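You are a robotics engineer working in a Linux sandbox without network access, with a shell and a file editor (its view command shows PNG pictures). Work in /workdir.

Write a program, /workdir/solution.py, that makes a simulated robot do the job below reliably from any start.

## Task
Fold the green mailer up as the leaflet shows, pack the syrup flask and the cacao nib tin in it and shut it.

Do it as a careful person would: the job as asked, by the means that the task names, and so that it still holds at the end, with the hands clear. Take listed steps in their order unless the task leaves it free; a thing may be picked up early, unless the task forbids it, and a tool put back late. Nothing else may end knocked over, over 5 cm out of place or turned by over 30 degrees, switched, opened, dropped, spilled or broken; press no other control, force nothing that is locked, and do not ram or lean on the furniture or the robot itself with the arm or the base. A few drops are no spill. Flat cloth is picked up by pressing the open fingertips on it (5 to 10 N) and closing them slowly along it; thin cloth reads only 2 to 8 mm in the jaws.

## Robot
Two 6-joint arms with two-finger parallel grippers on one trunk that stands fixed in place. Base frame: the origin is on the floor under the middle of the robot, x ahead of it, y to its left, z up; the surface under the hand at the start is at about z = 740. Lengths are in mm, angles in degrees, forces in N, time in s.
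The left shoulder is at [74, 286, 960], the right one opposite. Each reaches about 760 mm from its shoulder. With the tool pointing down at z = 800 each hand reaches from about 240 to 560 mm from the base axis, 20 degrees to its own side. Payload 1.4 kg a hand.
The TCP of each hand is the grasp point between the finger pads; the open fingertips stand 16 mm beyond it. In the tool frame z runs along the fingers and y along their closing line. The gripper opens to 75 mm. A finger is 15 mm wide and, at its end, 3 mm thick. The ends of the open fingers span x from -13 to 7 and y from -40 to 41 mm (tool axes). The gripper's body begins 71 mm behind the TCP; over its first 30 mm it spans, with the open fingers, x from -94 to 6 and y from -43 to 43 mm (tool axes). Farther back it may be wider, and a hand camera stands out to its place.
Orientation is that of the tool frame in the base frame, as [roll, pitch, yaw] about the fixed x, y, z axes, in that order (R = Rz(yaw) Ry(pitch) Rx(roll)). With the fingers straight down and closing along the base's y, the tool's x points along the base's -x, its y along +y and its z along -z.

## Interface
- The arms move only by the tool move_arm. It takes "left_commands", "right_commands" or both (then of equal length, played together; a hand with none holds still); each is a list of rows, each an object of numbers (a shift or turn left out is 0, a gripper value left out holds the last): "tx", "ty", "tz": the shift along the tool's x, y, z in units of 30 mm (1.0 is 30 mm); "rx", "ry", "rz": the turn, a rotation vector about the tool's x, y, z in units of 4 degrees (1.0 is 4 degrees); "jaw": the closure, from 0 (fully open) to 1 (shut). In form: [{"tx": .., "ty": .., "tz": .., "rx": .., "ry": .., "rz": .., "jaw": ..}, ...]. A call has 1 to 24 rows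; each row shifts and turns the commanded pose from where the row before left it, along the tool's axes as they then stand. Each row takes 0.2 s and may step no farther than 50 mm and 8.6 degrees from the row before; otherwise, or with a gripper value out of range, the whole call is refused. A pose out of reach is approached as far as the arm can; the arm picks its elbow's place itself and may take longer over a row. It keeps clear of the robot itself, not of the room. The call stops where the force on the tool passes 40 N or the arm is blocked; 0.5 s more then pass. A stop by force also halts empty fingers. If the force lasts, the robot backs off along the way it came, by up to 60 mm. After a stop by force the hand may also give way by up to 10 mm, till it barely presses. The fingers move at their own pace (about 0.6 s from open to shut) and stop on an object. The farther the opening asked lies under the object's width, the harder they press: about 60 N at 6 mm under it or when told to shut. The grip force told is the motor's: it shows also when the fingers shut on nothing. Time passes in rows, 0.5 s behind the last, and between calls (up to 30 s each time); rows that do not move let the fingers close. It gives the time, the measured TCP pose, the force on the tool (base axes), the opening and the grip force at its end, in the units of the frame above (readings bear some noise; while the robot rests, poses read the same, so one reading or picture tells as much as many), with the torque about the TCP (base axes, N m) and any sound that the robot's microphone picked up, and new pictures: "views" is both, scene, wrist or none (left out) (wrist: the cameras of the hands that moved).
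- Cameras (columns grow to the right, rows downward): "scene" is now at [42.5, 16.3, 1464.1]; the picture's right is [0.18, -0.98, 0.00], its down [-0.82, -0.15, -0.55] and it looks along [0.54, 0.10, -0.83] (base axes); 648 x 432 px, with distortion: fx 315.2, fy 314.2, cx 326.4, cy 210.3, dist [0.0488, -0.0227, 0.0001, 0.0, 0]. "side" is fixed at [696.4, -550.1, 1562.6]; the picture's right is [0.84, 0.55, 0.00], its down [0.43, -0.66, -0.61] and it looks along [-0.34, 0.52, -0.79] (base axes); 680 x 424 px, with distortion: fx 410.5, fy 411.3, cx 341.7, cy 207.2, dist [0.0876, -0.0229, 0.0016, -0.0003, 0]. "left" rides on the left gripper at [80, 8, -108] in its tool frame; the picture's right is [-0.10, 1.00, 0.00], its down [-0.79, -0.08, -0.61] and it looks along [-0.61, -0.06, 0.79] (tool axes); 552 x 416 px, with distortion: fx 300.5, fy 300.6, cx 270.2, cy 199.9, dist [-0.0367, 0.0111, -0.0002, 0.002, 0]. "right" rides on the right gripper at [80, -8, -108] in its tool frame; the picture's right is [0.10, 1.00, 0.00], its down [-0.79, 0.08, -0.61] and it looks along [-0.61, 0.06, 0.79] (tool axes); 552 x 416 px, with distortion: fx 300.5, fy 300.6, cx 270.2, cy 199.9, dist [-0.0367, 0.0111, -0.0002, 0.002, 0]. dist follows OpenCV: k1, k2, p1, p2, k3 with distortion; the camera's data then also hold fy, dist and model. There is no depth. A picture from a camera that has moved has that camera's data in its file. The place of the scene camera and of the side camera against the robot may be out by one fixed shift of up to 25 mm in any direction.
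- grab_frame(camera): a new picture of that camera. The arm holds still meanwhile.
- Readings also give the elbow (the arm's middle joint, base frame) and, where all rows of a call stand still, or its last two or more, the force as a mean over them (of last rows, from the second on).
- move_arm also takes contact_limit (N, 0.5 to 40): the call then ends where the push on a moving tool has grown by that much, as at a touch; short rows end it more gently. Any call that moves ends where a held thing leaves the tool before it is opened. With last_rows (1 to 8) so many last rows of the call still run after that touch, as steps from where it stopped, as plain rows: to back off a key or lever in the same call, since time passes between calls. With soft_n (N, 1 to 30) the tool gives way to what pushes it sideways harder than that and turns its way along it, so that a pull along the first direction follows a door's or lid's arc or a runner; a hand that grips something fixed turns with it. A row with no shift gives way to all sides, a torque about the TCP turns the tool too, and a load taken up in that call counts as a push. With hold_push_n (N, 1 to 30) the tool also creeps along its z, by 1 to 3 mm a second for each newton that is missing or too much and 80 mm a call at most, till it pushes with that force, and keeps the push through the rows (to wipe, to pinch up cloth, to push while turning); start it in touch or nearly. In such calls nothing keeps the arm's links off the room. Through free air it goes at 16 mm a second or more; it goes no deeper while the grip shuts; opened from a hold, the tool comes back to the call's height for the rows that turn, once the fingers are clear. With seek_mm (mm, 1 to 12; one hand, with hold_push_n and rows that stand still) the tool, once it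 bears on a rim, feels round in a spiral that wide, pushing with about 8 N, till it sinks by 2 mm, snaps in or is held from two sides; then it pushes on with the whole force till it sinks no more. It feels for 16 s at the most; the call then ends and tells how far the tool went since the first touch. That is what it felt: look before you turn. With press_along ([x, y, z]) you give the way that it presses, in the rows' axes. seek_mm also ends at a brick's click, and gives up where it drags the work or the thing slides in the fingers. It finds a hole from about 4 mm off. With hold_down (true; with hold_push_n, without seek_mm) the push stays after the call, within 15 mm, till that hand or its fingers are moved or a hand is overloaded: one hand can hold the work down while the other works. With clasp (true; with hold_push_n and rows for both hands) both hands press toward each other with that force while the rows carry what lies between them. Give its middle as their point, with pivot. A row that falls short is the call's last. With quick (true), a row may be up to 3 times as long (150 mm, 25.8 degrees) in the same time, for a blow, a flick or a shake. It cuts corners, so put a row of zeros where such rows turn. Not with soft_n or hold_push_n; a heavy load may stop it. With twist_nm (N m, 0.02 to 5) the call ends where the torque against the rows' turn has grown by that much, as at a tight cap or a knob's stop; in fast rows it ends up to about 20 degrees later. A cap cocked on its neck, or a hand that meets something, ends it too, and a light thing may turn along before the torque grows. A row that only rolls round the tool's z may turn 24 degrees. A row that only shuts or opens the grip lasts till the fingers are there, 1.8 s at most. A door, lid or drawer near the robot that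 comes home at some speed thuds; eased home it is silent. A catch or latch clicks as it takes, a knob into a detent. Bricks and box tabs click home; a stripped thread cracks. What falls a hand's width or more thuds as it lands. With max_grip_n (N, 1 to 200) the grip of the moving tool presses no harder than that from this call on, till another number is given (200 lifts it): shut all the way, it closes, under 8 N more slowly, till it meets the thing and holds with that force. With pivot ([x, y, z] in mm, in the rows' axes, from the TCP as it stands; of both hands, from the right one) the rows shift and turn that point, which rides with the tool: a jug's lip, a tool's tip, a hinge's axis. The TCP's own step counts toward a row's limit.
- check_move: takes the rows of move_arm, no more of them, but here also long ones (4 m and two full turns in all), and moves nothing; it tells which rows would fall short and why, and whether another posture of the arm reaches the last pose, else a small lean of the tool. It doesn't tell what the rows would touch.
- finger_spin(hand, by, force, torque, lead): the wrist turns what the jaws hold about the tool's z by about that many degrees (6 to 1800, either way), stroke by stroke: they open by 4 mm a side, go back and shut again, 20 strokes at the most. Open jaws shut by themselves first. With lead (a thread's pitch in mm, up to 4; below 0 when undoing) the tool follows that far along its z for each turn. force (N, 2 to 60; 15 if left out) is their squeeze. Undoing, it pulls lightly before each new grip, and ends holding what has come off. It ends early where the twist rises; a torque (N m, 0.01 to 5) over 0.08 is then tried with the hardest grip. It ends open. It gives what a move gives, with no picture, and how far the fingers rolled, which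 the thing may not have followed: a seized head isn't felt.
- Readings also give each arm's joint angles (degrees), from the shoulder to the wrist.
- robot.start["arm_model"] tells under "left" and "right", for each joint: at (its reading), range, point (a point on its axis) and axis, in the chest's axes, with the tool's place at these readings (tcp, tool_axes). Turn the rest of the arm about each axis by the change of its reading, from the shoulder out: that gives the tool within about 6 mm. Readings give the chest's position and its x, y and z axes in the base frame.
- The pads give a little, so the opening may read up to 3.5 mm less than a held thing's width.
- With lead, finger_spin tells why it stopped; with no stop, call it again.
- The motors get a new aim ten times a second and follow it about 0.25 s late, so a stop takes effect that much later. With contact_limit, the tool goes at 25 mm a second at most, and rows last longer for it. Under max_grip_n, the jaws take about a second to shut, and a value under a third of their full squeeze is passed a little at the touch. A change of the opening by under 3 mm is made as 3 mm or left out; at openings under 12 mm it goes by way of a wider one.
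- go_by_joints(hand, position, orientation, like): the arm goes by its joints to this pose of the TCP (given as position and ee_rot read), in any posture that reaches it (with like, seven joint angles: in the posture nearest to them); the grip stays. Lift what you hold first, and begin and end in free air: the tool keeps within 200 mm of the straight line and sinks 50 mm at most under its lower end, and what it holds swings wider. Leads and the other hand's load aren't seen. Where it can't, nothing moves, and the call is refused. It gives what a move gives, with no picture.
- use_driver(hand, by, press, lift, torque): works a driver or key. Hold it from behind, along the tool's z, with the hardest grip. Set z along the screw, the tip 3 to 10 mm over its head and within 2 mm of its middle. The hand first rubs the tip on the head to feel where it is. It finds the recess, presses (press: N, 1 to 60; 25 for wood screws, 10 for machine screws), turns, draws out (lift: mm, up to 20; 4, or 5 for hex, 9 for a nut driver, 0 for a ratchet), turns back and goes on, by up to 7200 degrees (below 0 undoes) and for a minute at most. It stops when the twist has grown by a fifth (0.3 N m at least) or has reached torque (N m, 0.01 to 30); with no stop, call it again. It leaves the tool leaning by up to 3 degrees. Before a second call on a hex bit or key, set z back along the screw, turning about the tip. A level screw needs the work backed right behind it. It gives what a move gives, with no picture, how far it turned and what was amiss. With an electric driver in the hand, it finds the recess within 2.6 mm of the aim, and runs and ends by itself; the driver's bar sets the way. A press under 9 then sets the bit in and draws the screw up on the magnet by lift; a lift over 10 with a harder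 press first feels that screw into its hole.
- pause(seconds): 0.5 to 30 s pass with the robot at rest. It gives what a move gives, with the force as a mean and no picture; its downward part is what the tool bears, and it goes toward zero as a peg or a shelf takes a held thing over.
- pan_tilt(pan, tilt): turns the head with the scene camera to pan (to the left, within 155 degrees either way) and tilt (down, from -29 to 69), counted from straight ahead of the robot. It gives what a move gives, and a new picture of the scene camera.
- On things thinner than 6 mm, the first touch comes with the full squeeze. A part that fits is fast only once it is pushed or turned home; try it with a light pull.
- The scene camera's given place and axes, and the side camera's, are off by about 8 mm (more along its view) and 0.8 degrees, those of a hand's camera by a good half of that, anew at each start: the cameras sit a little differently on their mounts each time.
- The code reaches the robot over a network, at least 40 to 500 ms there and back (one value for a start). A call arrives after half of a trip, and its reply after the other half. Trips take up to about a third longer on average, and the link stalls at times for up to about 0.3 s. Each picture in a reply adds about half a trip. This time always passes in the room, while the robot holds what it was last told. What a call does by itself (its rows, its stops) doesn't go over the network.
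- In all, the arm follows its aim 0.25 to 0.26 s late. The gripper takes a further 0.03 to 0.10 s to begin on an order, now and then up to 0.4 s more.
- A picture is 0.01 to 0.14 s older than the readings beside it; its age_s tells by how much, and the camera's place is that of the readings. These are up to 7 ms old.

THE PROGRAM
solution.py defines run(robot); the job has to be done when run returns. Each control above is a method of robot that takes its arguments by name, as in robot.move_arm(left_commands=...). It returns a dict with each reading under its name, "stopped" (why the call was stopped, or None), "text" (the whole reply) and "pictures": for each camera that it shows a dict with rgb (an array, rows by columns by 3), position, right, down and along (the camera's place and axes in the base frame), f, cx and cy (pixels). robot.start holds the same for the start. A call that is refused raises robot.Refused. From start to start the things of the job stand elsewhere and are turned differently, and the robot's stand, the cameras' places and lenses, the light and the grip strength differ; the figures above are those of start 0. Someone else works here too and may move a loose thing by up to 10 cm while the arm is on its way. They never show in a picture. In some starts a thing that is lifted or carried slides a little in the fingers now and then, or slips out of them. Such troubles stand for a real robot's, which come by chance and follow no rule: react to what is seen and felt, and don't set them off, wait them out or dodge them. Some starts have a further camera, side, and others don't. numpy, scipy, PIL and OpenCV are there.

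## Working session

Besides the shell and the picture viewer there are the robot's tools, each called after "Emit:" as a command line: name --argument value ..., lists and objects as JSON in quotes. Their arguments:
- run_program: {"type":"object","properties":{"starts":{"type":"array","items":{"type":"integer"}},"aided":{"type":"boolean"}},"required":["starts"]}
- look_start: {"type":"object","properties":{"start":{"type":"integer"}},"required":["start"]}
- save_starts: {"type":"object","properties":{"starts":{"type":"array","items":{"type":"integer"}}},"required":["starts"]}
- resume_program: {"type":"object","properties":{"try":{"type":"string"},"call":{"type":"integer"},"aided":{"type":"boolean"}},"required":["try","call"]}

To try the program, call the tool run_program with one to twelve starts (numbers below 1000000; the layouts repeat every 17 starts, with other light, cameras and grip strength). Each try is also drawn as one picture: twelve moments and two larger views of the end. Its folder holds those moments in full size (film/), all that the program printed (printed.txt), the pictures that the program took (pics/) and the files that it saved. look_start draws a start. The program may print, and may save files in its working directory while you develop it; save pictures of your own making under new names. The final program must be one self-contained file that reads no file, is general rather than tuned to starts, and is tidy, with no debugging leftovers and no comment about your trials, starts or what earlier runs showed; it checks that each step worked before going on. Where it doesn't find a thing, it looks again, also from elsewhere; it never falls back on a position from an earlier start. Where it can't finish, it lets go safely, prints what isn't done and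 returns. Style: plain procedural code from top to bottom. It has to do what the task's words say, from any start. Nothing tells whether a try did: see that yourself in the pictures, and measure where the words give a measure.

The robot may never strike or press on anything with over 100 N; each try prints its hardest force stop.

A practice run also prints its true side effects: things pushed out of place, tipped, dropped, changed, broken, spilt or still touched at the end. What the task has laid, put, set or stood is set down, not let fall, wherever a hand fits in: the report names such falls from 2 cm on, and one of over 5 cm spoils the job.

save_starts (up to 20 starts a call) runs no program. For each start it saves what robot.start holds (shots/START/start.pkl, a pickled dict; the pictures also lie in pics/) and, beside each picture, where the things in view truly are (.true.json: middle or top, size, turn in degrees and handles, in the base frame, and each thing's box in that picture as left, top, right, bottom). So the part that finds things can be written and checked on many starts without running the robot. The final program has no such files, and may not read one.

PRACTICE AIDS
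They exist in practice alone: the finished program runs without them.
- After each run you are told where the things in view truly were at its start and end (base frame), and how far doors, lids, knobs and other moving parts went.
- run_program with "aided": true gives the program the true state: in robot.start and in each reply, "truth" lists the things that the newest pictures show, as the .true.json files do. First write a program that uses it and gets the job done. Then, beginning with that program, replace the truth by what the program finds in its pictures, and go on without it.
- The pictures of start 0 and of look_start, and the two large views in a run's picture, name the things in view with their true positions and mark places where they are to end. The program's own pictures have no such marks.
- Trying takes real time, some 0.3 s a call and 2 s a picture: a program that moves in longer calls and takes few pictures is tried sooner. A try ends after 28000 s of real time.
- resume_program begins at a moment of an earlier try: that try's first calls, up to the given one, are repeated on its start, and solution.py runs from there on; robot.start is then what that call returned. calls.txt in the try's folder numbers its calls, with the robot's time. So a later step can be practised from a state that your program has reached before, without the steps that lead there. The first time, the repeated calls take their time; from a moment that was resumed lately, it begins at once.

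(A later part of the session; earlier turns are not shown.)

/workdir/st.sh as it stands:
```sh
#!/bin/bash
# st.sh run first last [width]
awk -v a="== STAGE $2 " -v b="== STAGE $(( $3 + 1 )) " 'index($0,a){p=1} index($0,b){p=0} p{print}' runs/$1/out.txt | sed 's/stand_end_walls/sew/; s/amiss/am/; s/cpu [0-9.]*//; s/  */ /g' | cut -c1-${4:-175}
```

View /workdir/v/in.png

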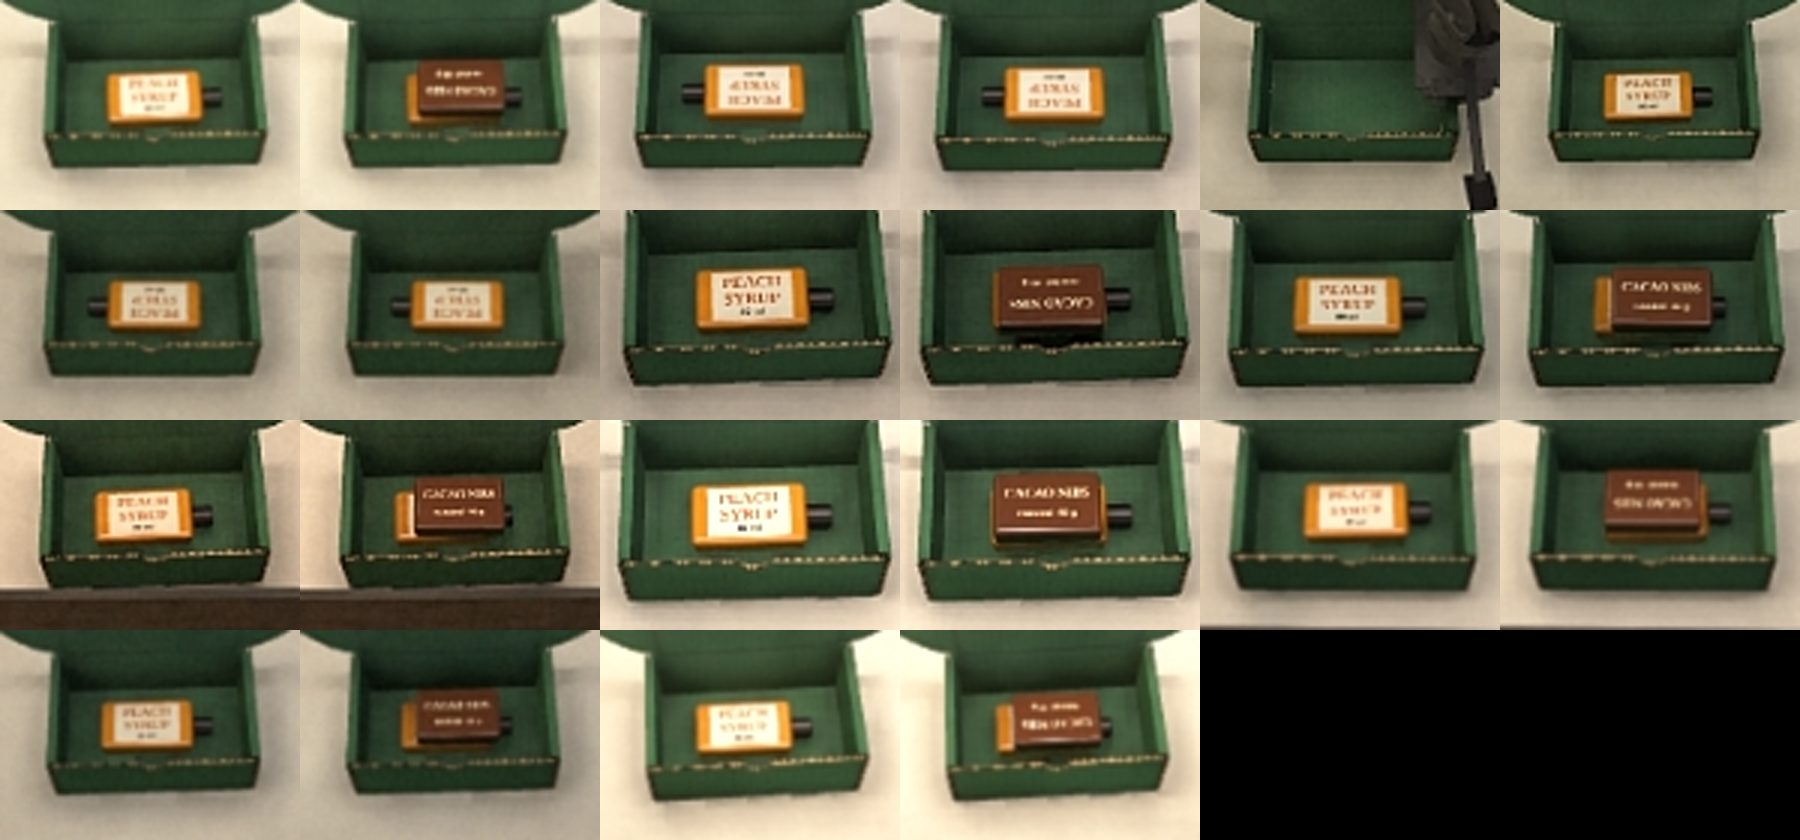

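```bash
cd /workdir; for s in 191 192 194 195 197 198 199 200 201 202; do echo $s $(grep -E '^== RESULT 14' runs/061_start$s/out.txt | tail -1 | grep -oE '(syrup|cacao|box)=\([^)]*\)'); done; ./st.sh 061_start192 11 11 200; cat runs/061_start192/pics/2[5-9]*scene.json | grep -o '"age_s": [0-9.]*' | head -20; ls runs/061_start192/pics | tail -30 | tr '\n' ' '
```

```text
191 box=(404 -11 741 -90 0) syrup=(433 -20 754 -90 0) cacao=(433 -17 775 90 0)
192 box=(387 -3 741 -87 0) syrup=(415 8 754 93 0) cacao=(415 0 775 93 0)
194 box=(376 -2 741 -90 0) syrup=(404 4 754 90 0) cacao=(397 -7 775 89 0)
195 box=(381 2 741 -91 0) syrup=(409 -7 754 -91 0) cacao=(409 1 775 89 0)
197 box=(363 -7 741 -90 0) syrup=(391 -12 754 -90 0) cacao=(391 -13 775 -90 0)
198 box=(368 1 741 -89 0) syrup=(397 1 754 -89 0) cacao=(396 -4 775 -89 0)
199 box=(369 -1 741 -94 0) syrup=(397 -9 754 -94 0) cacao=(396 1 775 -94 0)
200 box=(390 -1 741 -90 0) syrup=(418 -11 754 -90 0) cacao=(418 1 775 90 0)
201 box=(384 2 741 -88 0) syrup=(412 -1 754 -88 0) cacao=(412 -2 775 -88 0)
202 box=(384 3 741 -88 0) syrup=(413 0 754 -88 0) cacao=(413 0 775 92 0)
== STAGE 11 pack cacao nib tin call 243 t 508.0 real 823
244 SURVEY pack:732 (381 -1 -90) true (382 1 741 -89 0) am 0.00 | 
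245 t511 park:21 l(-500 -154 212) lag(-1 3 -2) F(2 -1 -1) o60 | 
246 ITEM cacao nib tin (441 -417 -34) true (450 -416 750 -33 0)
247 t514 pick:717 r(417 60 58) lag(-1 -1 -3) F(0 0 1) o75 | 
248 ITEM cacao nib tin (436 -423 -34) true (450 -416 750 -33 0)
249 t516 pick:722 r(419 56 10) lag(1 0 -2) F(-1 -2 1) o75 | 
250 t519 pick:725 r(420 57 10) lag(0 -1 -2) F(0 -1 1) o51 | cacao=(453 -412 750 -33 0)
251 t520 pack:744 r(418 53 49) lag(2 3 4) F(0 0 -1) o51 | cacao=(449 -411 790 -33 1)
252 t525 pack:745 r(213 0 55) lag(-3 2 3) F(0 1 -1) o51 | cacao=(390 -209 796 89 8)
253 SURVEY pack:746 (381 -1 -90) true (382 1 741 -89 0) am 0.00 | 
254 t528 pack:747 r(2 -7 108) lag(-2 2 1) F(1 -2 -1) o51 | cacao=(380 2 848 90 9)
255 t529 pack:748 r(-1 1 55) lag(1 2 -2) F(0 1 0) o51 | cacao=(386 6 794 90 9)
256 t530 pack:749 r(1 -1 39) lag(-1 6 -2) F(0 -1 5) o51 | cacao=(385 2 778 90 8)
257 t532 pack:758 r(1 1 39) lag(-1 4 -2) F(0 0 0) o60 | cacao=(384 2 775 90 0)
258 t535 pack:759 r(215 -9 144) lag(0 -1 -1) F(0 1 -1) o60 | 
259 t538 park:21 r(338 -92 196) lag(1 0 -1) F(-2 0 0) o60 | 
== RESULT 11 pack True | box=(382 1 741 -89 0) syrup=(390 10 754 90 0) cacao=(384 2 775 90 0) Lfe=90 Llin=87 Ltop=92 Lwal=90 front=89 back=89 Lbe=90 Rfe=90 Rwal=90 Rbe=90 lid=-2 Lwin=-1 Rtop=91 Rlin=8
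"age_s": 0.047
"age_s": 0.028
"age_s": 0.045
"age_s": 0.038
"age_s": 0.014
"age_s": 0.04
"age_s": 0.014
"age_s": 0.037
"age_s": 0.042
"age_s": 0.014
268_scene.json 268_scene.png 277_scene.json 277_scene.png 278_scene.json 278_scene.png 280_scene.json 280_scene.png 282_right.json 282_right.png 287_scene.json 287_scene.png 294_scene.json 294_scene.png 295_scene.json 295_scene.png 304_scene.json 304_scene.png 311_scene.json 311_scene.png 313_scene.json 313_scene.png 323_scene.json 323_scene.png 324_scene.json 324_scene.png 339_scene.json 339_scene.png 341_left.json 341_left.png 
```

```bash
cd /workdir; for s in 195 196 197; do echo "--- $s"; grep -n -B3 -A3 '!! stopped' runs/061_start$s/out.txt | cut -c1-330; done; grep -h '!! stopped' runs/0[45]*/out.txt | cut -c1-60,100-330 | head -40
```

```text
--- 195
224-206 t419 sink_tabs:605 l(-87 -15 12) lag(-4 1 1) F(2 1 19) o8.4 g41 | 
225-207 t420 sink_tabs:605 l(-87 -15 12) lag(-4 1 1) F(2 1 19) o8.4 g40 | 
226-208 t422 sink_tabs:605 l(-87 -14 12) lag(-4 0 1) F(2 2 19) o8.4 g40 | 
227:209 t423 sink_tabs:606 l(-93 -19 8) lag(3 11 7) F(0 -1 0) o29.6 g0 | box=(379 4 742 -89 0) Llin=103 Ltop=77 !! stopped in row 2 (left hand): the force on the tool passed its limit at 40 N (the readings are from after the stop); the commanded pose is now the mea
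228-  WITHDRAW stopped in row 2 (left hand): the force on the tool passed its limit at 40 N (the readings are from after the stop); the commanded pose is now the measured one
229-211     
230-212 t424 withdraw:937 l(-93 -19 7) lag(0 0 0) F(-1 0 0) o26 | 
--- 196
76-70 t147 fold_back_wall:298 l(-17 -4 4) lag(-2 0 -4) F(-3 -1 2) o10 | box=(363 -21 788 -45 55)
77-71 t150 fold_front_wall:313 l(34 -64 120) lag(0 0 1) F(-2 0 -1) o10 | box=(361 -21 788 -45 55) back=54
78-72 t152 fold_front_wall:314 l(33 -64 120) lag(1 -1 1) F(1 0 1) o2 | box=(360 -22 788 -45 54)
79:73 t154 fold_front_wall:316 l(-5 -33 31) lag(-14 16 -30) F(2 1 1) o2 | box=(397 28 742 -44 0) front=84 !! stopped in row 10 (left hand): the force on the tool passed its limit at 40 N (the readings are from after the stop); the commanded pose is now the me
80-  WITHDRAW stopped in row 10 (left hand): the force on the tool passed its limit at 40 N (the readings are from after the stop); the commanded pose is now the measured one
81-75     
82-76 t156 withdraw:937 l(-5 -33 31) lag(0 0 0) F(0 0 2) o2 | 
--- 197
218-200 t448 scoop:223 l(-243 -4 21) lag(-1 -1 -1) F(0 -1 2) o40 | 
219-201 t450 scoop:225 l(-243 -7 1) lag(0 2 -3) F(-2 -1 7) o40 | 
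220-202 t452 scoop:227 l(-235 -7 14) lag(0 2 3) F(-3 1 0) o40 | Lwal=3 Ltop=2 Llin=2
221:203 t455 scoop:229 l(-244 -7 2) lag(0 2 -1) F(0 0 1) o40 | box=(359 0 742 -91 0) Lwal=0 !! stopped in row 8 (left hand): the force on the tool passed its limit at 40 N (the readings are from after the stop); the commanded pose is now the mea
222-  WITHDRAW stopped in row 8 (left hand): the force on the tool passed its limit at 40 N (the readings are from after the stop); the commanded pose is now the measured one
223-205     
224-206 t457 withdraw:937 l(-227 1 12) lag(0 0 0) F(1 0 0) o40 | 
218 t483 hold:322 r(34 -45 61) lag(7 35 -21) F(0 -1 2) o30 |7 front=76 Rbe=147 Rwal=95 Rfe=145 !! stopped in row 12 (right hand): the force on the tool passed its limit at 40 N (the readings are from after the stop); the commanded pose is now the m
263 t653 withdraw:727 r(97 -20 7) lag(-5 4 2) F(2 -1 1) o26 ped in row 1 (right hand): the force on the tool passed its limit at 40 N (the readings are from after the stop); the commanded pose is now the me
274 t676 close_end_walls:432 l(-98 -10 11) lag(26 69 51) F(-=13 front=83 Rtop=76 !! stopped in row 3 (left hand): the held thing left the tool; the commanded pose is now the measured one
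169 t395 scoop:215 l(-247 -8 1) lag(4 3 -1) F(0 -1 0) o40 |  3 (left hand): the force on the tool passed its limit at 40 N (the readings are from after the stop); the commanded pose is now the mea
159 t374 wrap:473 r(87 -31 86) lag(9 17 -73) F(0 0 3) o44 |  !! stopped in row 7 (right hand): the force on the tool passed its limit at 47 N (the readings are from after the stop); the commanded pose is now the me
128 t319 hold:334 l(-89 -48 5) lag(43 45 -2) F(-1 -1 3) o30  force on the tool passed its limit at 41 N (the readings are from after the stop); the commanded pose is now the mea
161 t380 wrap:473 r(96 -30 75) lag(0 16 -62) F(-1 0 2) o38 |front=82 !! stopped in row 8 (right hand): the force on the tool passed its limit at 44 N (the readings are from after the stop); the commanded pose is now the me
159 t414 wrap:473 r(91 -24 82) lag(5 10 -69) F(0 -1 3) o35 | Rlin=30 !! stopped in row 8 (right hand): the force on the tool passed its limit at 42 N (the readings are from after the stop); the commanded pose is now the me
253 t597 wrap:473 r(91 -23 82) lag(5 9 -69) F(1 0 3) o35 | b!! stopped in row 8 (right hand): the force on the tool passed its limit at 40 N (the readings are from after the stop); the commanded pose is now the me
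339 t680 tuck_in:778 r(-7 -45 90) lag(10 -12 -7) F(1 -1 1) o-17 754 -90 0) cacao=(408 -8 775 -89 0) !! stopped in row 1 (right hand): the held thing left the tool; the commanded pose is now the measured one
233 t464 withdraw:879 l(-93 -19 8) lag(10 9 8) F(0 -1 1) o25=77 !! stopped in row 2 (left hand): the force on the tool passed its limit at 40 N (the readings are from after the stop); the commanded pose is now the mea
213 t447 sink_tabs:570 l(-86 47 77) lag(-4 -55 -64) F(-2 0 1d in row 6 (left hand): the force on the tool passed its limit at 44 N (the readings are from after the stop); the commanded pose is now the mea
214 t450 sink_tabs:570 l(-86 50 77) lag(-4 -58 -64) F(0 0 4) in row 12 (left hand): the force on the tool passed its limit at 44 N (the readings are from after the stop); the commanded pose is now the me
215 t452 sink_tabs:572 l(-85 51 77) lag(-5 -59 -64) F(1 -1 3d in row 6 (left hand): the force on the tool passed its limit at 45 N (the readings are from after the stop); the commanded pose is now the mea
216 t454 sink_tabs:572 l(-85 54 77) lag(-5 -62 -64) F(0 0 2) in row 6 (left hand): the force on the tool passed its limit at 44 N (the readings are from after the stop); the commanded pose is now the mea
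217 t456 sink_tabs:572 l(-84 58 78) lag(-6 -66 -65) F(-1 0 2d in row 6 (left hand): the force on the tool passed its limit at 43 N (the readings are from after the stop); the commanded pose is now the mea
218 t458 sink_tabs:572 l(-81 61 78) lag(-9 -69 -65) F(-1 0 2 stopped in row 8 (left hand): the force on the tool passed its limit at 42 N (the readings are from after the stop); the commanded pose is now the mea
219 t460 sink_tabs:572 l(-80 64 78) lag(-10 -72 -65) F(0 0 1d in row 7 (left hand): the force on the tool passed its limit at 42 N (the readings are from after the stop); the commanded pose is now the mea
220 t462 sink_tabs:572 l(-77 68 79) lag(-13 -76 -66) F(-1 0 ed in row 8 (left hand): the arm was blocked; the commanded pose is now the measured one
227 t480 roll_wall:592 l(-97 -16 77) lag(7 8 -64) F(0 1 1) otop=49 Lbe=85 Lfe=88 !! stopped in row 11 (left hand): the force on the tool passed its limit at 40 N (the readings are from after the stop); the commanded pose is now the me
344 t674 tuck_in:866 r(-2 -39 95) lag(-1 -1 -1) F(2 -1 3) o4 754 -87 0) cacao=(425 3 775 93 0) lid=49 tuck=127 !! stopped in row 2 (right hand): the held thing left the tool; the commanded pose is now the measured one
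```

```bash
cd /workdir; ./st.sh 061_start196 3 3 200 | head -70; cat dry.py
```

```text
== STAGE 3 raise_end_walls call 33 t 67.6 real 84
34 t70 park:21 l(-303 -62 196) lag(-1 2 -1) F(1 -2 -1) o0 r(371 -100 194) lag(5 1 1) F(0 -1 0) o0 | 
35 SURVEY straighten:176 (368 40 -87) true (372 40 741 -87 0) am 0.00 | 
36 t74 drag:140 l(-152 -1 102) lag(2 1 1) F(1 0 0) o0 r(154 -3 101) lag(-4 3 2) F(0 2 0) o0 | 
37 t76 drag:141 l(-149 2 18) lag(-1 -2 0) F(-1 1 1) o0 r(150 -1 20) lag(0 1 -2) F(0 0 1) o0 | 
38 t77 drag:142 l(-148 4 6) lag(-2 -4 -3) F(0 0 9) o0 r(150 3 5) lag(0 -3 -3) F(1 0 10) o0 | 
39 t79 drag:144 l(-114 -10 5) lag(4 -4 -2) F(-3 0 8) o0 r(186 2 6) lag(4 -7 -3) F(-3 3 8) o0 | box=(368 11 742 -85 0)
40 t80 drag:146 l(-109 -11 6) lag(2 -7 -3) F(-3 1 8) o0 r(189 2 7) lag(5 -15 -4) F(-3 3 8) o0 | box=(366 8 742 -85 0)
41 t81 drag:146 l(-107 -11 7) lag(0 -11 -4) F(-1 3 9) o0 r(190 0 7) lag(4 -20 -4) F(-3 2 7) o0 | box=(365 6 742 -86 0)
42 t83 drag:147 l(-110 -10 114) lag(3 -1 2) F(-1 0 -1) o0 r(191 -1 113) lag(0 1 4) F(1 -1 0) o0 | 
43 t87 park:21 l(-302 -59 193) lag(-1 -1 2) F(0 2 0) o0 r(374 -102 192) lag(2 2 3) F(-1 -3 -1) o0 | 
44 SURVEY straighten:176 (361 6 -85) true (365 6 742 -86 0) am 0.00 | 
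45 t91 lift_blank:247 l(-2 3 44) lag(2 -3 -4) F(0 0 2) o66 | 
46 t93 lift_blank:248 l(2 3 9) lag(-2 -3 -4) F(0 0 16) o66 | box=(365 6 741 -86 0)
47 t96 scoop:223 r(246 -2 22) lag(-2 -3 -2) F(0 1 0) o40 | 
48 t97 scoop:225 r(245 -5 1) lag(-2 0 -3) F(0 0 5) o40 | 
49 t100 scoop:227 r(236 -6 14) lag(-1 1 2) F(2 0 -1) o40 | Rlin=2 Rwal=4 Rtop=2
50 t102 scoop:229 r(247 -5 2) lag(-3 0 0) F(2 -1 6) o40 | Rwal=0
51 t105 scoop:231 r(221 -7 3) lag(0 2 0) F(2 0 2) o40 | Rwal=4
52 t106 scoop:233 r(214 -5 3) lag(1 0 0) F(2 1 2) o40 | 
53 t108 lift_blank:252 r(202 11 26) lag(-1 -1 5) F(0 1 -3) o40 | Rlin=5 Rwal=11 Rtop=6
54 t109 lift_blank:253 r(199 10 32) lag(2 0 -1) F(-1 0 1) o2 | Rlin=7
55 t113 lift_blank:259 l(-91 -107 334) lag(0 -1 -2) F(-1 2 -2) o75 | box=(365 6 742 -86 0)
56 t116 lift_blank:260 r(172 -47 218) lag(0 2 4) F(1 -1 0) o2 | box=(347 30 948 -96 47) Rlin=-2 back=3 Rwal=4 Rtop=-2
57 t118 take_front_wall:276 l(-70 -26 245) lag(0 -1 -5) F(0 1 0) o75 | 
58 t120 take_front_wall:277 l(-70 -23 245) lag(2 2 2) F(-2 0 -1) o34 | box=(351 30 951 -99 47) back=1 front=-6 Rwal=8
59 t122 take_front_wall:279 l(-69 -26 243) lag(-1 -2 -2) F(0 0 0) o75 | box=(348 30 949 -97 47) back=3 front=-1 Rwal=5
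60 t123 take_front_wall:276 l(-70 -31 245) lag(-1 1 -2) F(1 0 2) o75 | 
61 t125 take_front_wall:277 l(-72 -28 244) lag(3 4 5) F(-2 -1 0) o33 | box=(351 30 952 -99 47) back=1 front=-8
62 t126 take_front_wall:279 l(-69 -29 244) lag(-1 -1 0) F(1 0 0) o75 | box=(348 30 949 -97 47) front=-1
63 t127 take_front_wall:276 l(-70 -33 248) lag(-1 0 -2) F(-1 0 0) o75 | 
64 t130 take_front_wall:277 l(-71 -28 250) lag(2 2 2) F(-1 -1 0) o2 | box=(357 30 957 -101 47) Rwal=7
65 t131 lift_blank:264 r(172 -48 218) lag(1 3 4) F(1 -1 1) o40 | Rwal=5
66 t135 lift_blank:265 r(378 -112 198) lag(1 0 2) F(0 1 0) o40 | box=(357 30 957 -101 48)
67 t139 fold_back_wall:294 l(-14 -5 51) lag(-5 1 4) F(1 0 0) o2 | box=(372 -16 841 -45 67) back=46 front=3 lid=13
68 t142 fold_back_wall:296 l(-22 -1 -1) lag(3 -3 1) F(0 -4 12) o2 | box=(414 29 781 -43 138) Lwal=-2 back=137 front=-3 lid=1 Rwal=0
69 t146 fold_back_wall:297 l(-17 -5 5) lag(-1 1 -5) F(-4 -1 3) o2 | box=(361 -23 788 -44 55) Lwal=0 back=56 front=1 Rwal=2
70 t147 fold_back_wall:298 l(-17 -4 4) lag(-2 0 -4) F(-3 -1 2) o10 | box=(363 -21 788 -45 55)
71 t150 fold_front_wall:313 l(34 -64 120) lag(0 0 1) F(-2 0 -1) o10 | box=(361 -21 788 -45 55) back=54
72 t152 fold_front_wall:314 l(33 -64 120) lag(1 -1 1) F(1 0 1) o2 | box=(360 -22 788 -45 54)
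73 t154 fold_front_wall:316 l(-5 -33 31) lag(-14 16 -30) F(2 1 1) o2 | box=(397 28 742 -44 0) front=84 !! stopped in row 10 (left hand): the force on the tool passed its limit at 40 N (the readings ar
 WITHDRAW stopped in row 10 (left hand): the force on the tool passed its limit at 40 N (the readings are from after the stop); the commanded pose is now the measured one
75 
76 t156 withdraw:937 l(-5 -33 31) lag(0 0 0) F(0 0 2) o2 | 
77 t157 withdraw:938 l(-5 -33 31) lag(0 1 0) F(0 0 1) o22 | box=(408 40 745 -44 3) front=57
78 t159 withdraw:939 l(-20 -41 97) lag(1 -1 3) F(0 0 -1) o22 | box=(405 43 760 -45 19) front=44
79 t160 withdraw:940 l(-22 -43 162) lag(2 0 3) F(0 -1 -1) o22 | box=(402 40 742 -45 1)
80 t163 withdraw:942 l(-338 -43 191) lag(0 0 4) F(0 2 -1) o22 | box=(402 40 741 -45 0) back=56
81 t164 RESEAT left (0 -1 -4) (0 1 0) (0 0 -2) (0 1 0) None
82 t165 withdraw:942 r(340 -99 198) lag(0 0 -3) F(0 0 0) o40 | 
83 t166 RESEAT right (-1 0 2) (0 0 0) (0 0 2) (0 0 0) None
84 SURVEY straighten:176 (419 47 -48) true (402 40 741 -45 0) am 0.16 | 
85 t171 drag:140 l(-150 2 105) lag(0 -2 -2) F(2 1 0) o0 r(152 -3 104) lag(-2 3 -1) F(0 -3 1) o0 | 
86 t172 drag:141 l(-147 2 18) lag(-3 -2 0) F(0 0 2) o0 r(150 -2 21) lag(0 2 -4) F(0 -1 1) o0 | 
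87 t174 drag:142 l(-146 2 6) lag(-4 -2 -3) F(-2 -2 10) o0 r(153 3 9) lag(-3 -3 -6) F(1 0 8) o0 | box=(402 40 742 -45 0) Rlin=0 Rwal=0 Rtop=0
88 t178 drag:144 l(-115 19 6) lag(-10 -4 -3) F(-4 -3 6) o0 r(119 -151 7) lag(-5 -15 -5) F(1 5 9) o0 | box=(368 10 742 -73 0)
89 t179 drag:146 l(-110 19 7) lag(-25 -7 -4) F(0 -1 4) o0 r(116 -162 8) lag(-6 -19 -5) F(1 4 8) o0 | box=(365 7 742 -75 0)
90 t180 drag:146 l(-110 20 7) lag(-40 -12 -4) F(3 0 4) o0 r(115 -163 8) lag(-7 -21 -5) F(1 4 9) o0 | box=(364 6 741 -75 0)
91 t182 drag:147 l(-109 20 113) lag(-1 0 4) F(-3 -1 0) o0 r(114 -167 113) lag(2 4 5) F(0 -1 0) o0 | box=(363 6 741 -75 0) Rwal=2
92 t186 park:21 l(-303 99 191) lag(-1 2 4) F(1 1 0) o0 r(198 -353 193) lag(2 -2 2) F(1 1 -1) o0 | 
93 SURVEY straighten:176 (385 8 -72) true (363 6 741 -75 0) am 0.15 | 
94 t191 drag:140 l(-154 1 102) lag(4 -1 1) F(2 0 0) o0 r(151 0 106) lag(-1 0 -3) F(1 -1 0) o0 | 
95 t193 drag:141 l(-148 4 20) lag(-2 -4 -2) F(0 -1 1) o0 r(149 3 21) lag(1 -3 -3) F(0 -1 1) o0 | 
96 t194 drag:142 l(-147 5 7) lag(-3 -5 -4) F(1 0 9) o0 r(149 5 6) lag(1 -5 -3) F(1 1 7) o0 | box=(363 6 742 -75 0) Rwal=0
97 t197 drag:144 l(-146 10 4) lag(0 -2 -2) F(-1 -2 8) o0 r(146 -44 7) lag(0 -17 -4) F(0 5 8) o0 | box=(349 3 742 -84 0)
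98 t198 drag:146 l(-143 12 6) lag(-3 -6 -3) F(-4 -4 9) o0 r(144 -62 7) lag(1 -16 -4) F(-1 4 8) o0 | box=(344 3 742 -86 0)
99 t200 drag:147 l(-143 13 113) lag(0 0 3) F(0 -1 -2) o0 r(144 -61 114) lag(0 0 3) F(0 0 0) o0 | box=(344 3 741 -87 0) Rwal=2
100 t203 park:21 l(-344 13 193) lag(-1 2 2) F(1 2 -1) o0 r(298 -200 191) lag(2 0 4) F(0 -1 0) o0 | 
101 SURVEY straighten:176 (364 3 -84) true (344 3 741 -87 0) am 0.16 | 
102 t208 lift_blank:247 l(-1 0 40) lag(1 0 0) F(1 1 1) o66 | back=54
"""python3 dry.py layout [first:last step] [frames]: run the program against a kinematic stand-in and report clearances"""
import sys,os,numpy as np,cv2,pickle,inspect
import model
from model import *
from mont import mont
np.set_printoptions(precision=0,suppress=True,linewidth=200)
lay=int(sys.argv[1]); first,lastk=[int(a) for a in (sys.argv[2] if len(sys.argv)>2 else '0:99').split(':')]
want=[int(a) for a in sys.argv[3].split(',')] if len(sys.argv)>3 and sys.argv[3] else []
FAR=int(os.environ.get("FAR",600)); ALL=os.environ.get('ALL')
G={'__name__':'dry'}; src=''.join(open(f).read() for f in ('arms.py','cams.py','mailer.py','eyes.py','job.py')); st0=pickle.load(open('shots/%d/start.pkl'%lay,'rb'))
import truth as TR
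T={t['name']:t for t in TR.truth(lay)} if isinstance(TR.truth(lay),list) else TR.truth(lay)
W={n:vec(*T[n]['centre'][:2],T[n]['yaw']) for n in ('green mailer','syrup flask','cacao nib tin')}
exec(compile(src,'solution.py','exec'),G); SS=G['S']
pend={}; gaps={h:75 for h in HANDS}; now={}; frames=[]; N=[0]; last=[None]; grip=[2]
rf=G['play']
def play(spots,*a): pend.update(spots); return rf(spots,*a)
G['play']=play
def survey(*a,**k):
    G['set_place'](SS['place'])
    for n in (*a,*k.get('scan',())): SS['folds'].setdefault(n,0)
    if inspect.stack()[1].function=='stand_end_walls': SS['folds'].update(front=SS['folds']['front']+2.5,back=SS['folds']['back']+3.5)
    return SS['folds']
def calibrate(*a): SS['place']=W['green mailer'].copy()
class V:
    green=np.zeros((432,648),np.float32)
G.update(survey=survey,fit_mailer=lambda v,p,f,**k:(p,f,0),calibrate=calibrate,find_blank=lambda:(st0['pictures']['scene'],W['green mailer'].copy()),fit_flat=lambda *a:dict(pose=(np.zeros(3),np.eye(3))),
  fingertips=lambda *a:[],view_of=lambda *a:V,drawn=lambda *a:V.green,scene_view=lambda:V,wrist_view=lambda h:V,find_item=lambda v,n:W[n].copy(),in_mailer=lambda n:n in SS['packed'])
d0=G['drag']
def drag(ways,pull):
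    d0(ways,pull)
    if len(ways)==2:
        a,b=ways['left'][-1],ways['right'][-1]; SS['place']=vec(*(a+b)[:2]/2,np.degrees(np.arctan2((b-a)[1],(b-a)[0])))
    elif not SS['folds']:
        w=list(ways.values())[0]
        for n in G['ITEMS']:
            if norm(W[n][:2]-w[0][:2])<5: W[n][:2]=w[-1][:2]
G['drag']=drag
class Fake:
    start=st0; t=0; Refused=KeyboardInterrupt
    def reply(s):
        r=dict(st0,stopped=None,text='',t=round(s.t,1)); r['heard']='click' if 'seat_wall' in [f.function for f in inspect.stack()] else None
        for h in now:
            p,R=G['commanded'](h,now[h]._replace(push=np.zeros(6))); r[h+'_position']=list(p-16*R[:,2]); r[h+'_ee_rot']=list(Rotation.from_matrix(R).as_euler('xyz',degrees=True)); r[h+'_opening']=gaps[h]
            SS['command_dry']=1
        return r
    def pause(s,**k): s.t+=k['seconds']; return s.reply()
    def __getattr__(s,n): return lambda **k: s.reply()
    def move_arm(s,**k):
        hs=[h for h in HANDS if h+'_commands' in k]; n=len(k[hs[0]+'_commands']); s.t+=.2*n+.8; N[0]+=1
        st=[f for f in inspect.stack() if f.filename=='solution.py' and f.function not in('move','play','go','go_both','near','make_up','pinches','track','insist','press_home','pinch','run','attempt','<listcomp>')]
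        fn=st[0].function; off=len(''.join(open(f).read() for f in ('arms.py','cams.py','mailer.py','eyes.py')).split('\n'))-1
        for h in HANDS: now.setdefault(h,SS['aim'][h])
        for h in hs:
            for r in k[h+'_commands']:
                assert np.hypot(np.hypot(r['tx'],r['ty']),r['tz'])*30<=50 and np.hypot(np.hypot(r['rx'],r['ry']),r['rz'])*4<=8.6,(fn,r)
        w={}; B=SS['box'] if 'box' in SS and fn!='measure_arms' else box_frame(W['green mailer']); A1=SS.get('folds',{})
        state=repr((B,A1)); still=state==last[0]; last[0]=state
        def note(key,v):
            if key not in w or v[0]<w[key][0]: w[key]=v
        items={n[:5]:cuboid(*[(-v/2,v/2) for v in G['ITEMS'][n][:2]],(0,22))@rot(2,W[n][2]).T+[*W[n][:2],740] for n in G['ITEMS'] if n not in SS['packed']}
        for i in sorted(set(range(n-1,-1,-1 if n<8 else -2))):
            for h in hs:
                now[h]=pend[h][i]; r=k[h+'_commands'][i]
                if 'jaw' in r: gaps[h]=max(75*(1-r['jaw']),52 if fn=='pick' else 8 if fn in('wrap','sink_tabs') else 2)
            act={h:arm_parts(h,(now[h].p-now[h].R@now[h].point,now[h].R),gaps[h]) for h in HANDS}
            cp={h:G['commanded'](h,now[h]) for h in HANDS}; com={h:arm_parts(h,cp[h],gaps[h]) for h in HANDS}
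            box=box_parts(A1,B)
            note('hands',clearance(act['left'],act['right'],40)+(i,)); note('cmd',clearance(com['left'],com['right'],30)+(i,))
            for h in hs:
                q,m=ik(h,cp[h]); note('ik',(round(m),h[0],np.int32(q),i))
                note('plate',clearance({k:v for k,v in com[h].items() if k not in('upper',)},{'':PLATE},40)+(h[0],i))
                big={k:v for k,v in act[h].items() if not k.endswith('.0')}
                note('table',min((round(v[:,2].min()-740,1),k,h[0],i) for k,v in big.items()))
                if fn not in('pick','pack'): note('item',clearance(big,items,25)+(h[0],i))
            for h in HANDS:
                big={k:v for k,v in act[h].items() if not k.endswith('.0')}
                if i==n-1 or still: note('box'+h[0],clearance(big,box,15)+(i,))
        note("far",(-round(max(v[:,0].max() for v in box.values()))*(fn.startswith("fold_") or fn.startswith("crease")),)); note('boxitem',clearance(box,items,25)); note('boxplate',clearance(box,{'':PLATE},25))
        lim=dict(hands=25,cmd=15,ik=10,plate=15,table=5,boxl=4,boxr=4,far=-FAR,item=15,boxitem=15,boxplate=20)
        o=['| %s %s'%(k,' '.join(str(x) for x in v)) for k,v in w.items() if v[0]<lim[k]]
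        if o or ALL: print(N[0],'t%.0f'%s.t,fn,st[0].lineno-off,''.join(h[0] for h in hs),n,*o)
        if N[0] in want:
            g=[(act['left'],(200,140,90)),(act['right'],(90,140,220)),(box,(90,190,90)),(items,(60,60,160)),({'':PLATE},(120,120,120))]; L=B[0]+[0,0,70]; zoom=float(os.environ.get('Z',750))
            for e in ((-700,0,330),(-80,-750,200),(-60,0,900)):
                im=render(g[:4] if e[0]<-500 else g,L+e,L,(440,360),zoom); cv2.putText(im,str(N[0]),(4,16),0,.6,(0,0,0)); frames.append(im)
        return s.reply()
at0=G['attempt']; K=[0]
PRE={3:((350,0,-90),{}),4:((368,5,-90),dict(front=71,back=56))}
PRE[5]=PRE[4]
PRE[6]=((368,0,-90),{'front':55,'back':55,'left front ear':80,'left back ear':80})
PRE[7]=((368,0,-90),{**PRE[6][1],'right front ear':80,'right back ear':80})
PRE[8]=((368,0,-90),{**PRE[7][1],'right wall':62,'back':46})
PRE[9]=((368,0,-90),{**PRE[7][1],'front':88,'back':88,**{'right '+k:90 for k in('wall','top','lining','front ear','back ear')}})
PRE[10]=((368,0,-90),{'front':90,'back':90,**{h+' '+k:90 for h in HANDS for k in('wall','top','lining','front ear','back ear')}})
PRE[11]=PRE[12]=PRE[10]
PRE[13]=((385,0,-90),{**PRE[10][1],'left wing':93,'right wing':93})
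PRE[14]=((385,0,-90),{**PRE[13][1],'tuck':60,'lid':0})
def attempt(step,*a):
    k=K[0]; K[0]+=1
    if k<first or k>lastk: return True
    if k==first and k>0:
        G['set_place'](PRE[k][0] if k in PRE else W['green mailer']); SS['folds']=dict(PRE[k][1]) if k in PRE else {}; SS['limit']=float(os.environ.get('LIM',660))
        if os.environ.get('P'): G['set_place'](eval(os.environ['P']))
        if k>2:
            for n,s in zip(G['ITEMS'],(1,-1)): W[n][:2]=400,430*s
        if k>10: SS['packed']=list(G['ITEMS'])[:k-10]
        for h in HANDS: now[h]=SS['aim'][h]=spot((vec(290,340*side(h),935),DOWN)); SS['command'][h]=G['commanded'](h,now[h])
        SS['reply']=SS['robot'].reply()
    r=step(*a); print('==',k,step.__name__,*a,r,'t%.0f'%SS['robot'].t,'calls',N[0],SS['place']); return True
G['attempt']=attempt
G['tip']=lambda h:(now[h].p-now[h].R@now[h].point,now[h].R) if h in now else G['corrected'](h,G['reading'](h))
G['run'](Fake())
if frames: mont(frames,'v/a.png',3)
```

```bash
cd /workdir; for s in 195 191 200; do echo "-- $s"; grep -E 'sink_tabs|seat_wall' runs/061_start$s/out.txt | cut -c1-150 | head -24; done
```

```text
-- 195
171 t349 sink_tabs:603 r(86 -13 13) lag(5 -1 0) F(-2 2 20) o8.4 g56 | box=(379 5 741 -89 0)
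172 t351 sink_tabs:605 r(86 -12 12) lag(5 -2 1) F(-2 1 18) o8.8 g15 | Rtop=81 Rlin=100 !! click, click
173 t353 sink_tabs:605 r(85 -12 8) lag(6 -2 5) F(-2 2 15) o9.2 g10 | 
174 t354 sink_tabs:605 r(85 -12 8) lag(6 -2 5) F(-2 3 15) o9.2 g10 | 
175 t356 sink_tabs:606 r(91 -5 17) lag(-1 -3 -2) F(0 -1 1) o30.4 g0 | Lbe=92 Rlin=98
176 t359 sink_tabs:607 r(151 -9 131) lag(-1 -1 -1) F(0 2 1) o30.4 g0 | 
178 t362 seat_wall:615 r(68 -1 101) lag(-2 -2 -1) F(0 3 -1) o0 | 
179 t366 seat_wall:616 r(70 1 70) lag(-4 -4 2) F(-1 2 25) o0 | Rtop=93 Rlin=88
180 t369 seat_wall:617 r(150 -11 129) lag(0 1 1) F(0 -1 0) o0 | 
205 t417 sink_tabs:603 l(-87 -15 12) lag(-4 1 1) F(3 3 18) o8.4 g41 | 
206 t419 sink_tabs:605 l(-87 -15 12) lag(-4 1 1) F(2 1 19) o8.4 g41 | 
207 t420 sink_tabs:605 l(-87 -15 12) lag(-4 1 1) F(2 1 19) o8.4 g40 | 
208 t422 sink_tabs:605 l(-87 -14 12) lag(-4 0 1) F(2 2 19) o8.4 g40 | 
209 t423 sink_tabs:606 l(-93 -19 8) lag(3 11 7) F(0 -1 0) o29.6 g0 | box=(379 4 742 -89 0) Llin=103 Ltop=77 !! stopped in row 2 (left hand): the force
225 t444 seat_wall:615 l(-67 -1 101) lag(1 -2 -1) F(0 2 0) o0 | 
226 t448 seat_wall:616 l(-73 0 63) lag(7 -3 9) F(0 2 22) o0 | box=(379 4 742 -89 0) Llin=88 Ltop=92 !! click, click
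227 t451 seat_wall:617 l(-149 -11 129) lag(-1 1 1) F(0 -1 -1) o0 | box=(379 4 741 -89 0)
-- 191
157 t355 sink_tabs:603 r(82 -11 19) lag(9 -3 -6) F(0 0 22) o8.4 g53 | 
158 t357 sink_tabs:605 r(82 -10 14) lag(9 -4 -1) F(-1 1 18) o9.1 g14 | Rlin=99 Rtop=81 !! click, click
159 t359 sink_tabs:605 r(83 -11 12) lag(8 -3 1) F(-1 2 18) o9.2 g11 | 
160 t361 sink_tabs:605 r(82 -11 12) lag(9 -3 1) F(0 0 18) o9.2 g6 | 
161 t363 sink_tabs:606 r(90 -9 15) lag(0 1 0) F(1 -1 0) o30.2 g0 | 
162 t366 sink_tabs:607 r(148 -11 130) lag(2 1 0) F(0 1 1) o30.2 g0 | 
164 t370 seat_wall:615 r(66 -2 102) lag(0 -1 -2) F(0 1 0) o0 | 
165 t373 seat_wall:616 r(70 2 68) lag(-4 -5 4) F(0 0 26) o0 | Rlin=88 Rtop=92
166 t377 seat_wall:617 r(147 -13 128) lag(3 3 2) F(0 0 -1) o0 | 
193 t432 sink_tabs:603 l(-83 -10 12) lag(-8 3 1) F(2 2 18) o8.4 g53 | 
194 t434 sink_tabs:605 l(-82 -9 12) lag(-9 2 2) F(2 2 17) o9.1 g14 | Llin=100 Ltop=80 !! click, click
195 t436 sink_tabs:605 l(-82 -9 10) lag(-9 3 4) F(2 1 15) o9.4 g12 | 
196 t438 sink_tabs:605 l(-82 -9 9) lag(-9 3 5) F(2 1 14) o9.2 g6 | 
197 t440 sink_tabs:606 l(-93 -11 14) lag(3 3 1) F(-1 -1 1) o30.2 g0 | 
198 t443 sink_tabs:607 l(-149 -9 130) lag(-1 -1 0) F(1 -2 -1) o30.2 g0 | 
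200 t446 seat_wall:615 l(-67 -1 100) lag(1 -2 0) F(-1 2 -1) o0 | box=(387 4 741 -90 0)
201 t450 seat_wall:616 l(-63 3 75) lag(-3 -6 -3) F(2 3 23) o0 | Llin=88 Ltop=93
202 t454 seat_wall:617 l(-148 -12 127) lag(-2 2 3) F(0 -2 0) o0 | 
-- 200
167 t354 sink_tabs:603 r(83 -8 16) lag(8 7 2) F(-2 1 20) o8.4 g55 | 
168 t356 sink_tabs:605 r(83 -8 14) lag(8 7 3) F(-2 1 17) o9.0 g15 | Rtop=80 Rlin=100 !! click, click
169 t357 sink_tabs:605 r(84 -9 9) lag(7 8 8) F(-2 2 14) o9.2 g12 | 
170 t359 sink_tabs:605 r(84 -10 9) lag(7 8 9) F(-2 1 14) o9.2 g6 | 
171 t361 sink_tabs:606 r(96 -15 8) lag(-6 7 7) F(-1 0 0) o30.4 g0 | 
172 t364 sink_tabs:607 r(150 -12 129) lag(0 2 1) F(0 0 1) o30.4 g0 | 
174 t367 seat_wall:615 r(67 -3 100) lag(-1 0 0) F(1 1 1) o0 | 
175 t370 seat_wall:616 r(65 -1 73) lag(1 -2 -1) F(0 2 25) o0 | Rtop=92 Rlin=89
176 t374 seat_wall:617 r(148 -16 125) lag(2 6 5) F(0 1 -1) o0 | 
203 t427 sink_tabs:603 l(-86 -11 14) lag(-5 8 2) F(2 2 20) o8.4 g55 | 
204 t428 sink_tabs:605 l(-86 -11 12) lag(-5 7 4) F(1 0 17) o9.0 g15 | Llin=100 Ltop=81 !! click, click
205 t430 sink_tabs:605 l(-86 -11 9) lag(-5 7 6) F(3 2 14) o9.2 g12 | 
206 t432 sink_tabs:605 l(-86 -11 8) lag(-5 7 8) F(3 2 15) o9.4 g6 | 
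207 t434 sink_tabs:606 l(-97 -13 11) lag(7 5 4) F(0 -1 -1) o30.4 g0 | 
208 t436 sink_tabs:607 l(-151 -13 129) lag(1 3 1) F(0 0 1) o30.4 g0 | 
210 t440 seat_wall:615 l(-69 -4 101) lag(3 1 -1) F(0 1 0) o0 | 
211 t443 seat_wall:616 l(-71 -1 68) lag(5 -2 4) F(1 1 25) o0 | Llin=88 Ltop=93
212 t447 seat_wall:617 l(-149 -13 128) lag(-1 3 2) F(1 1 0) o0 | 
```

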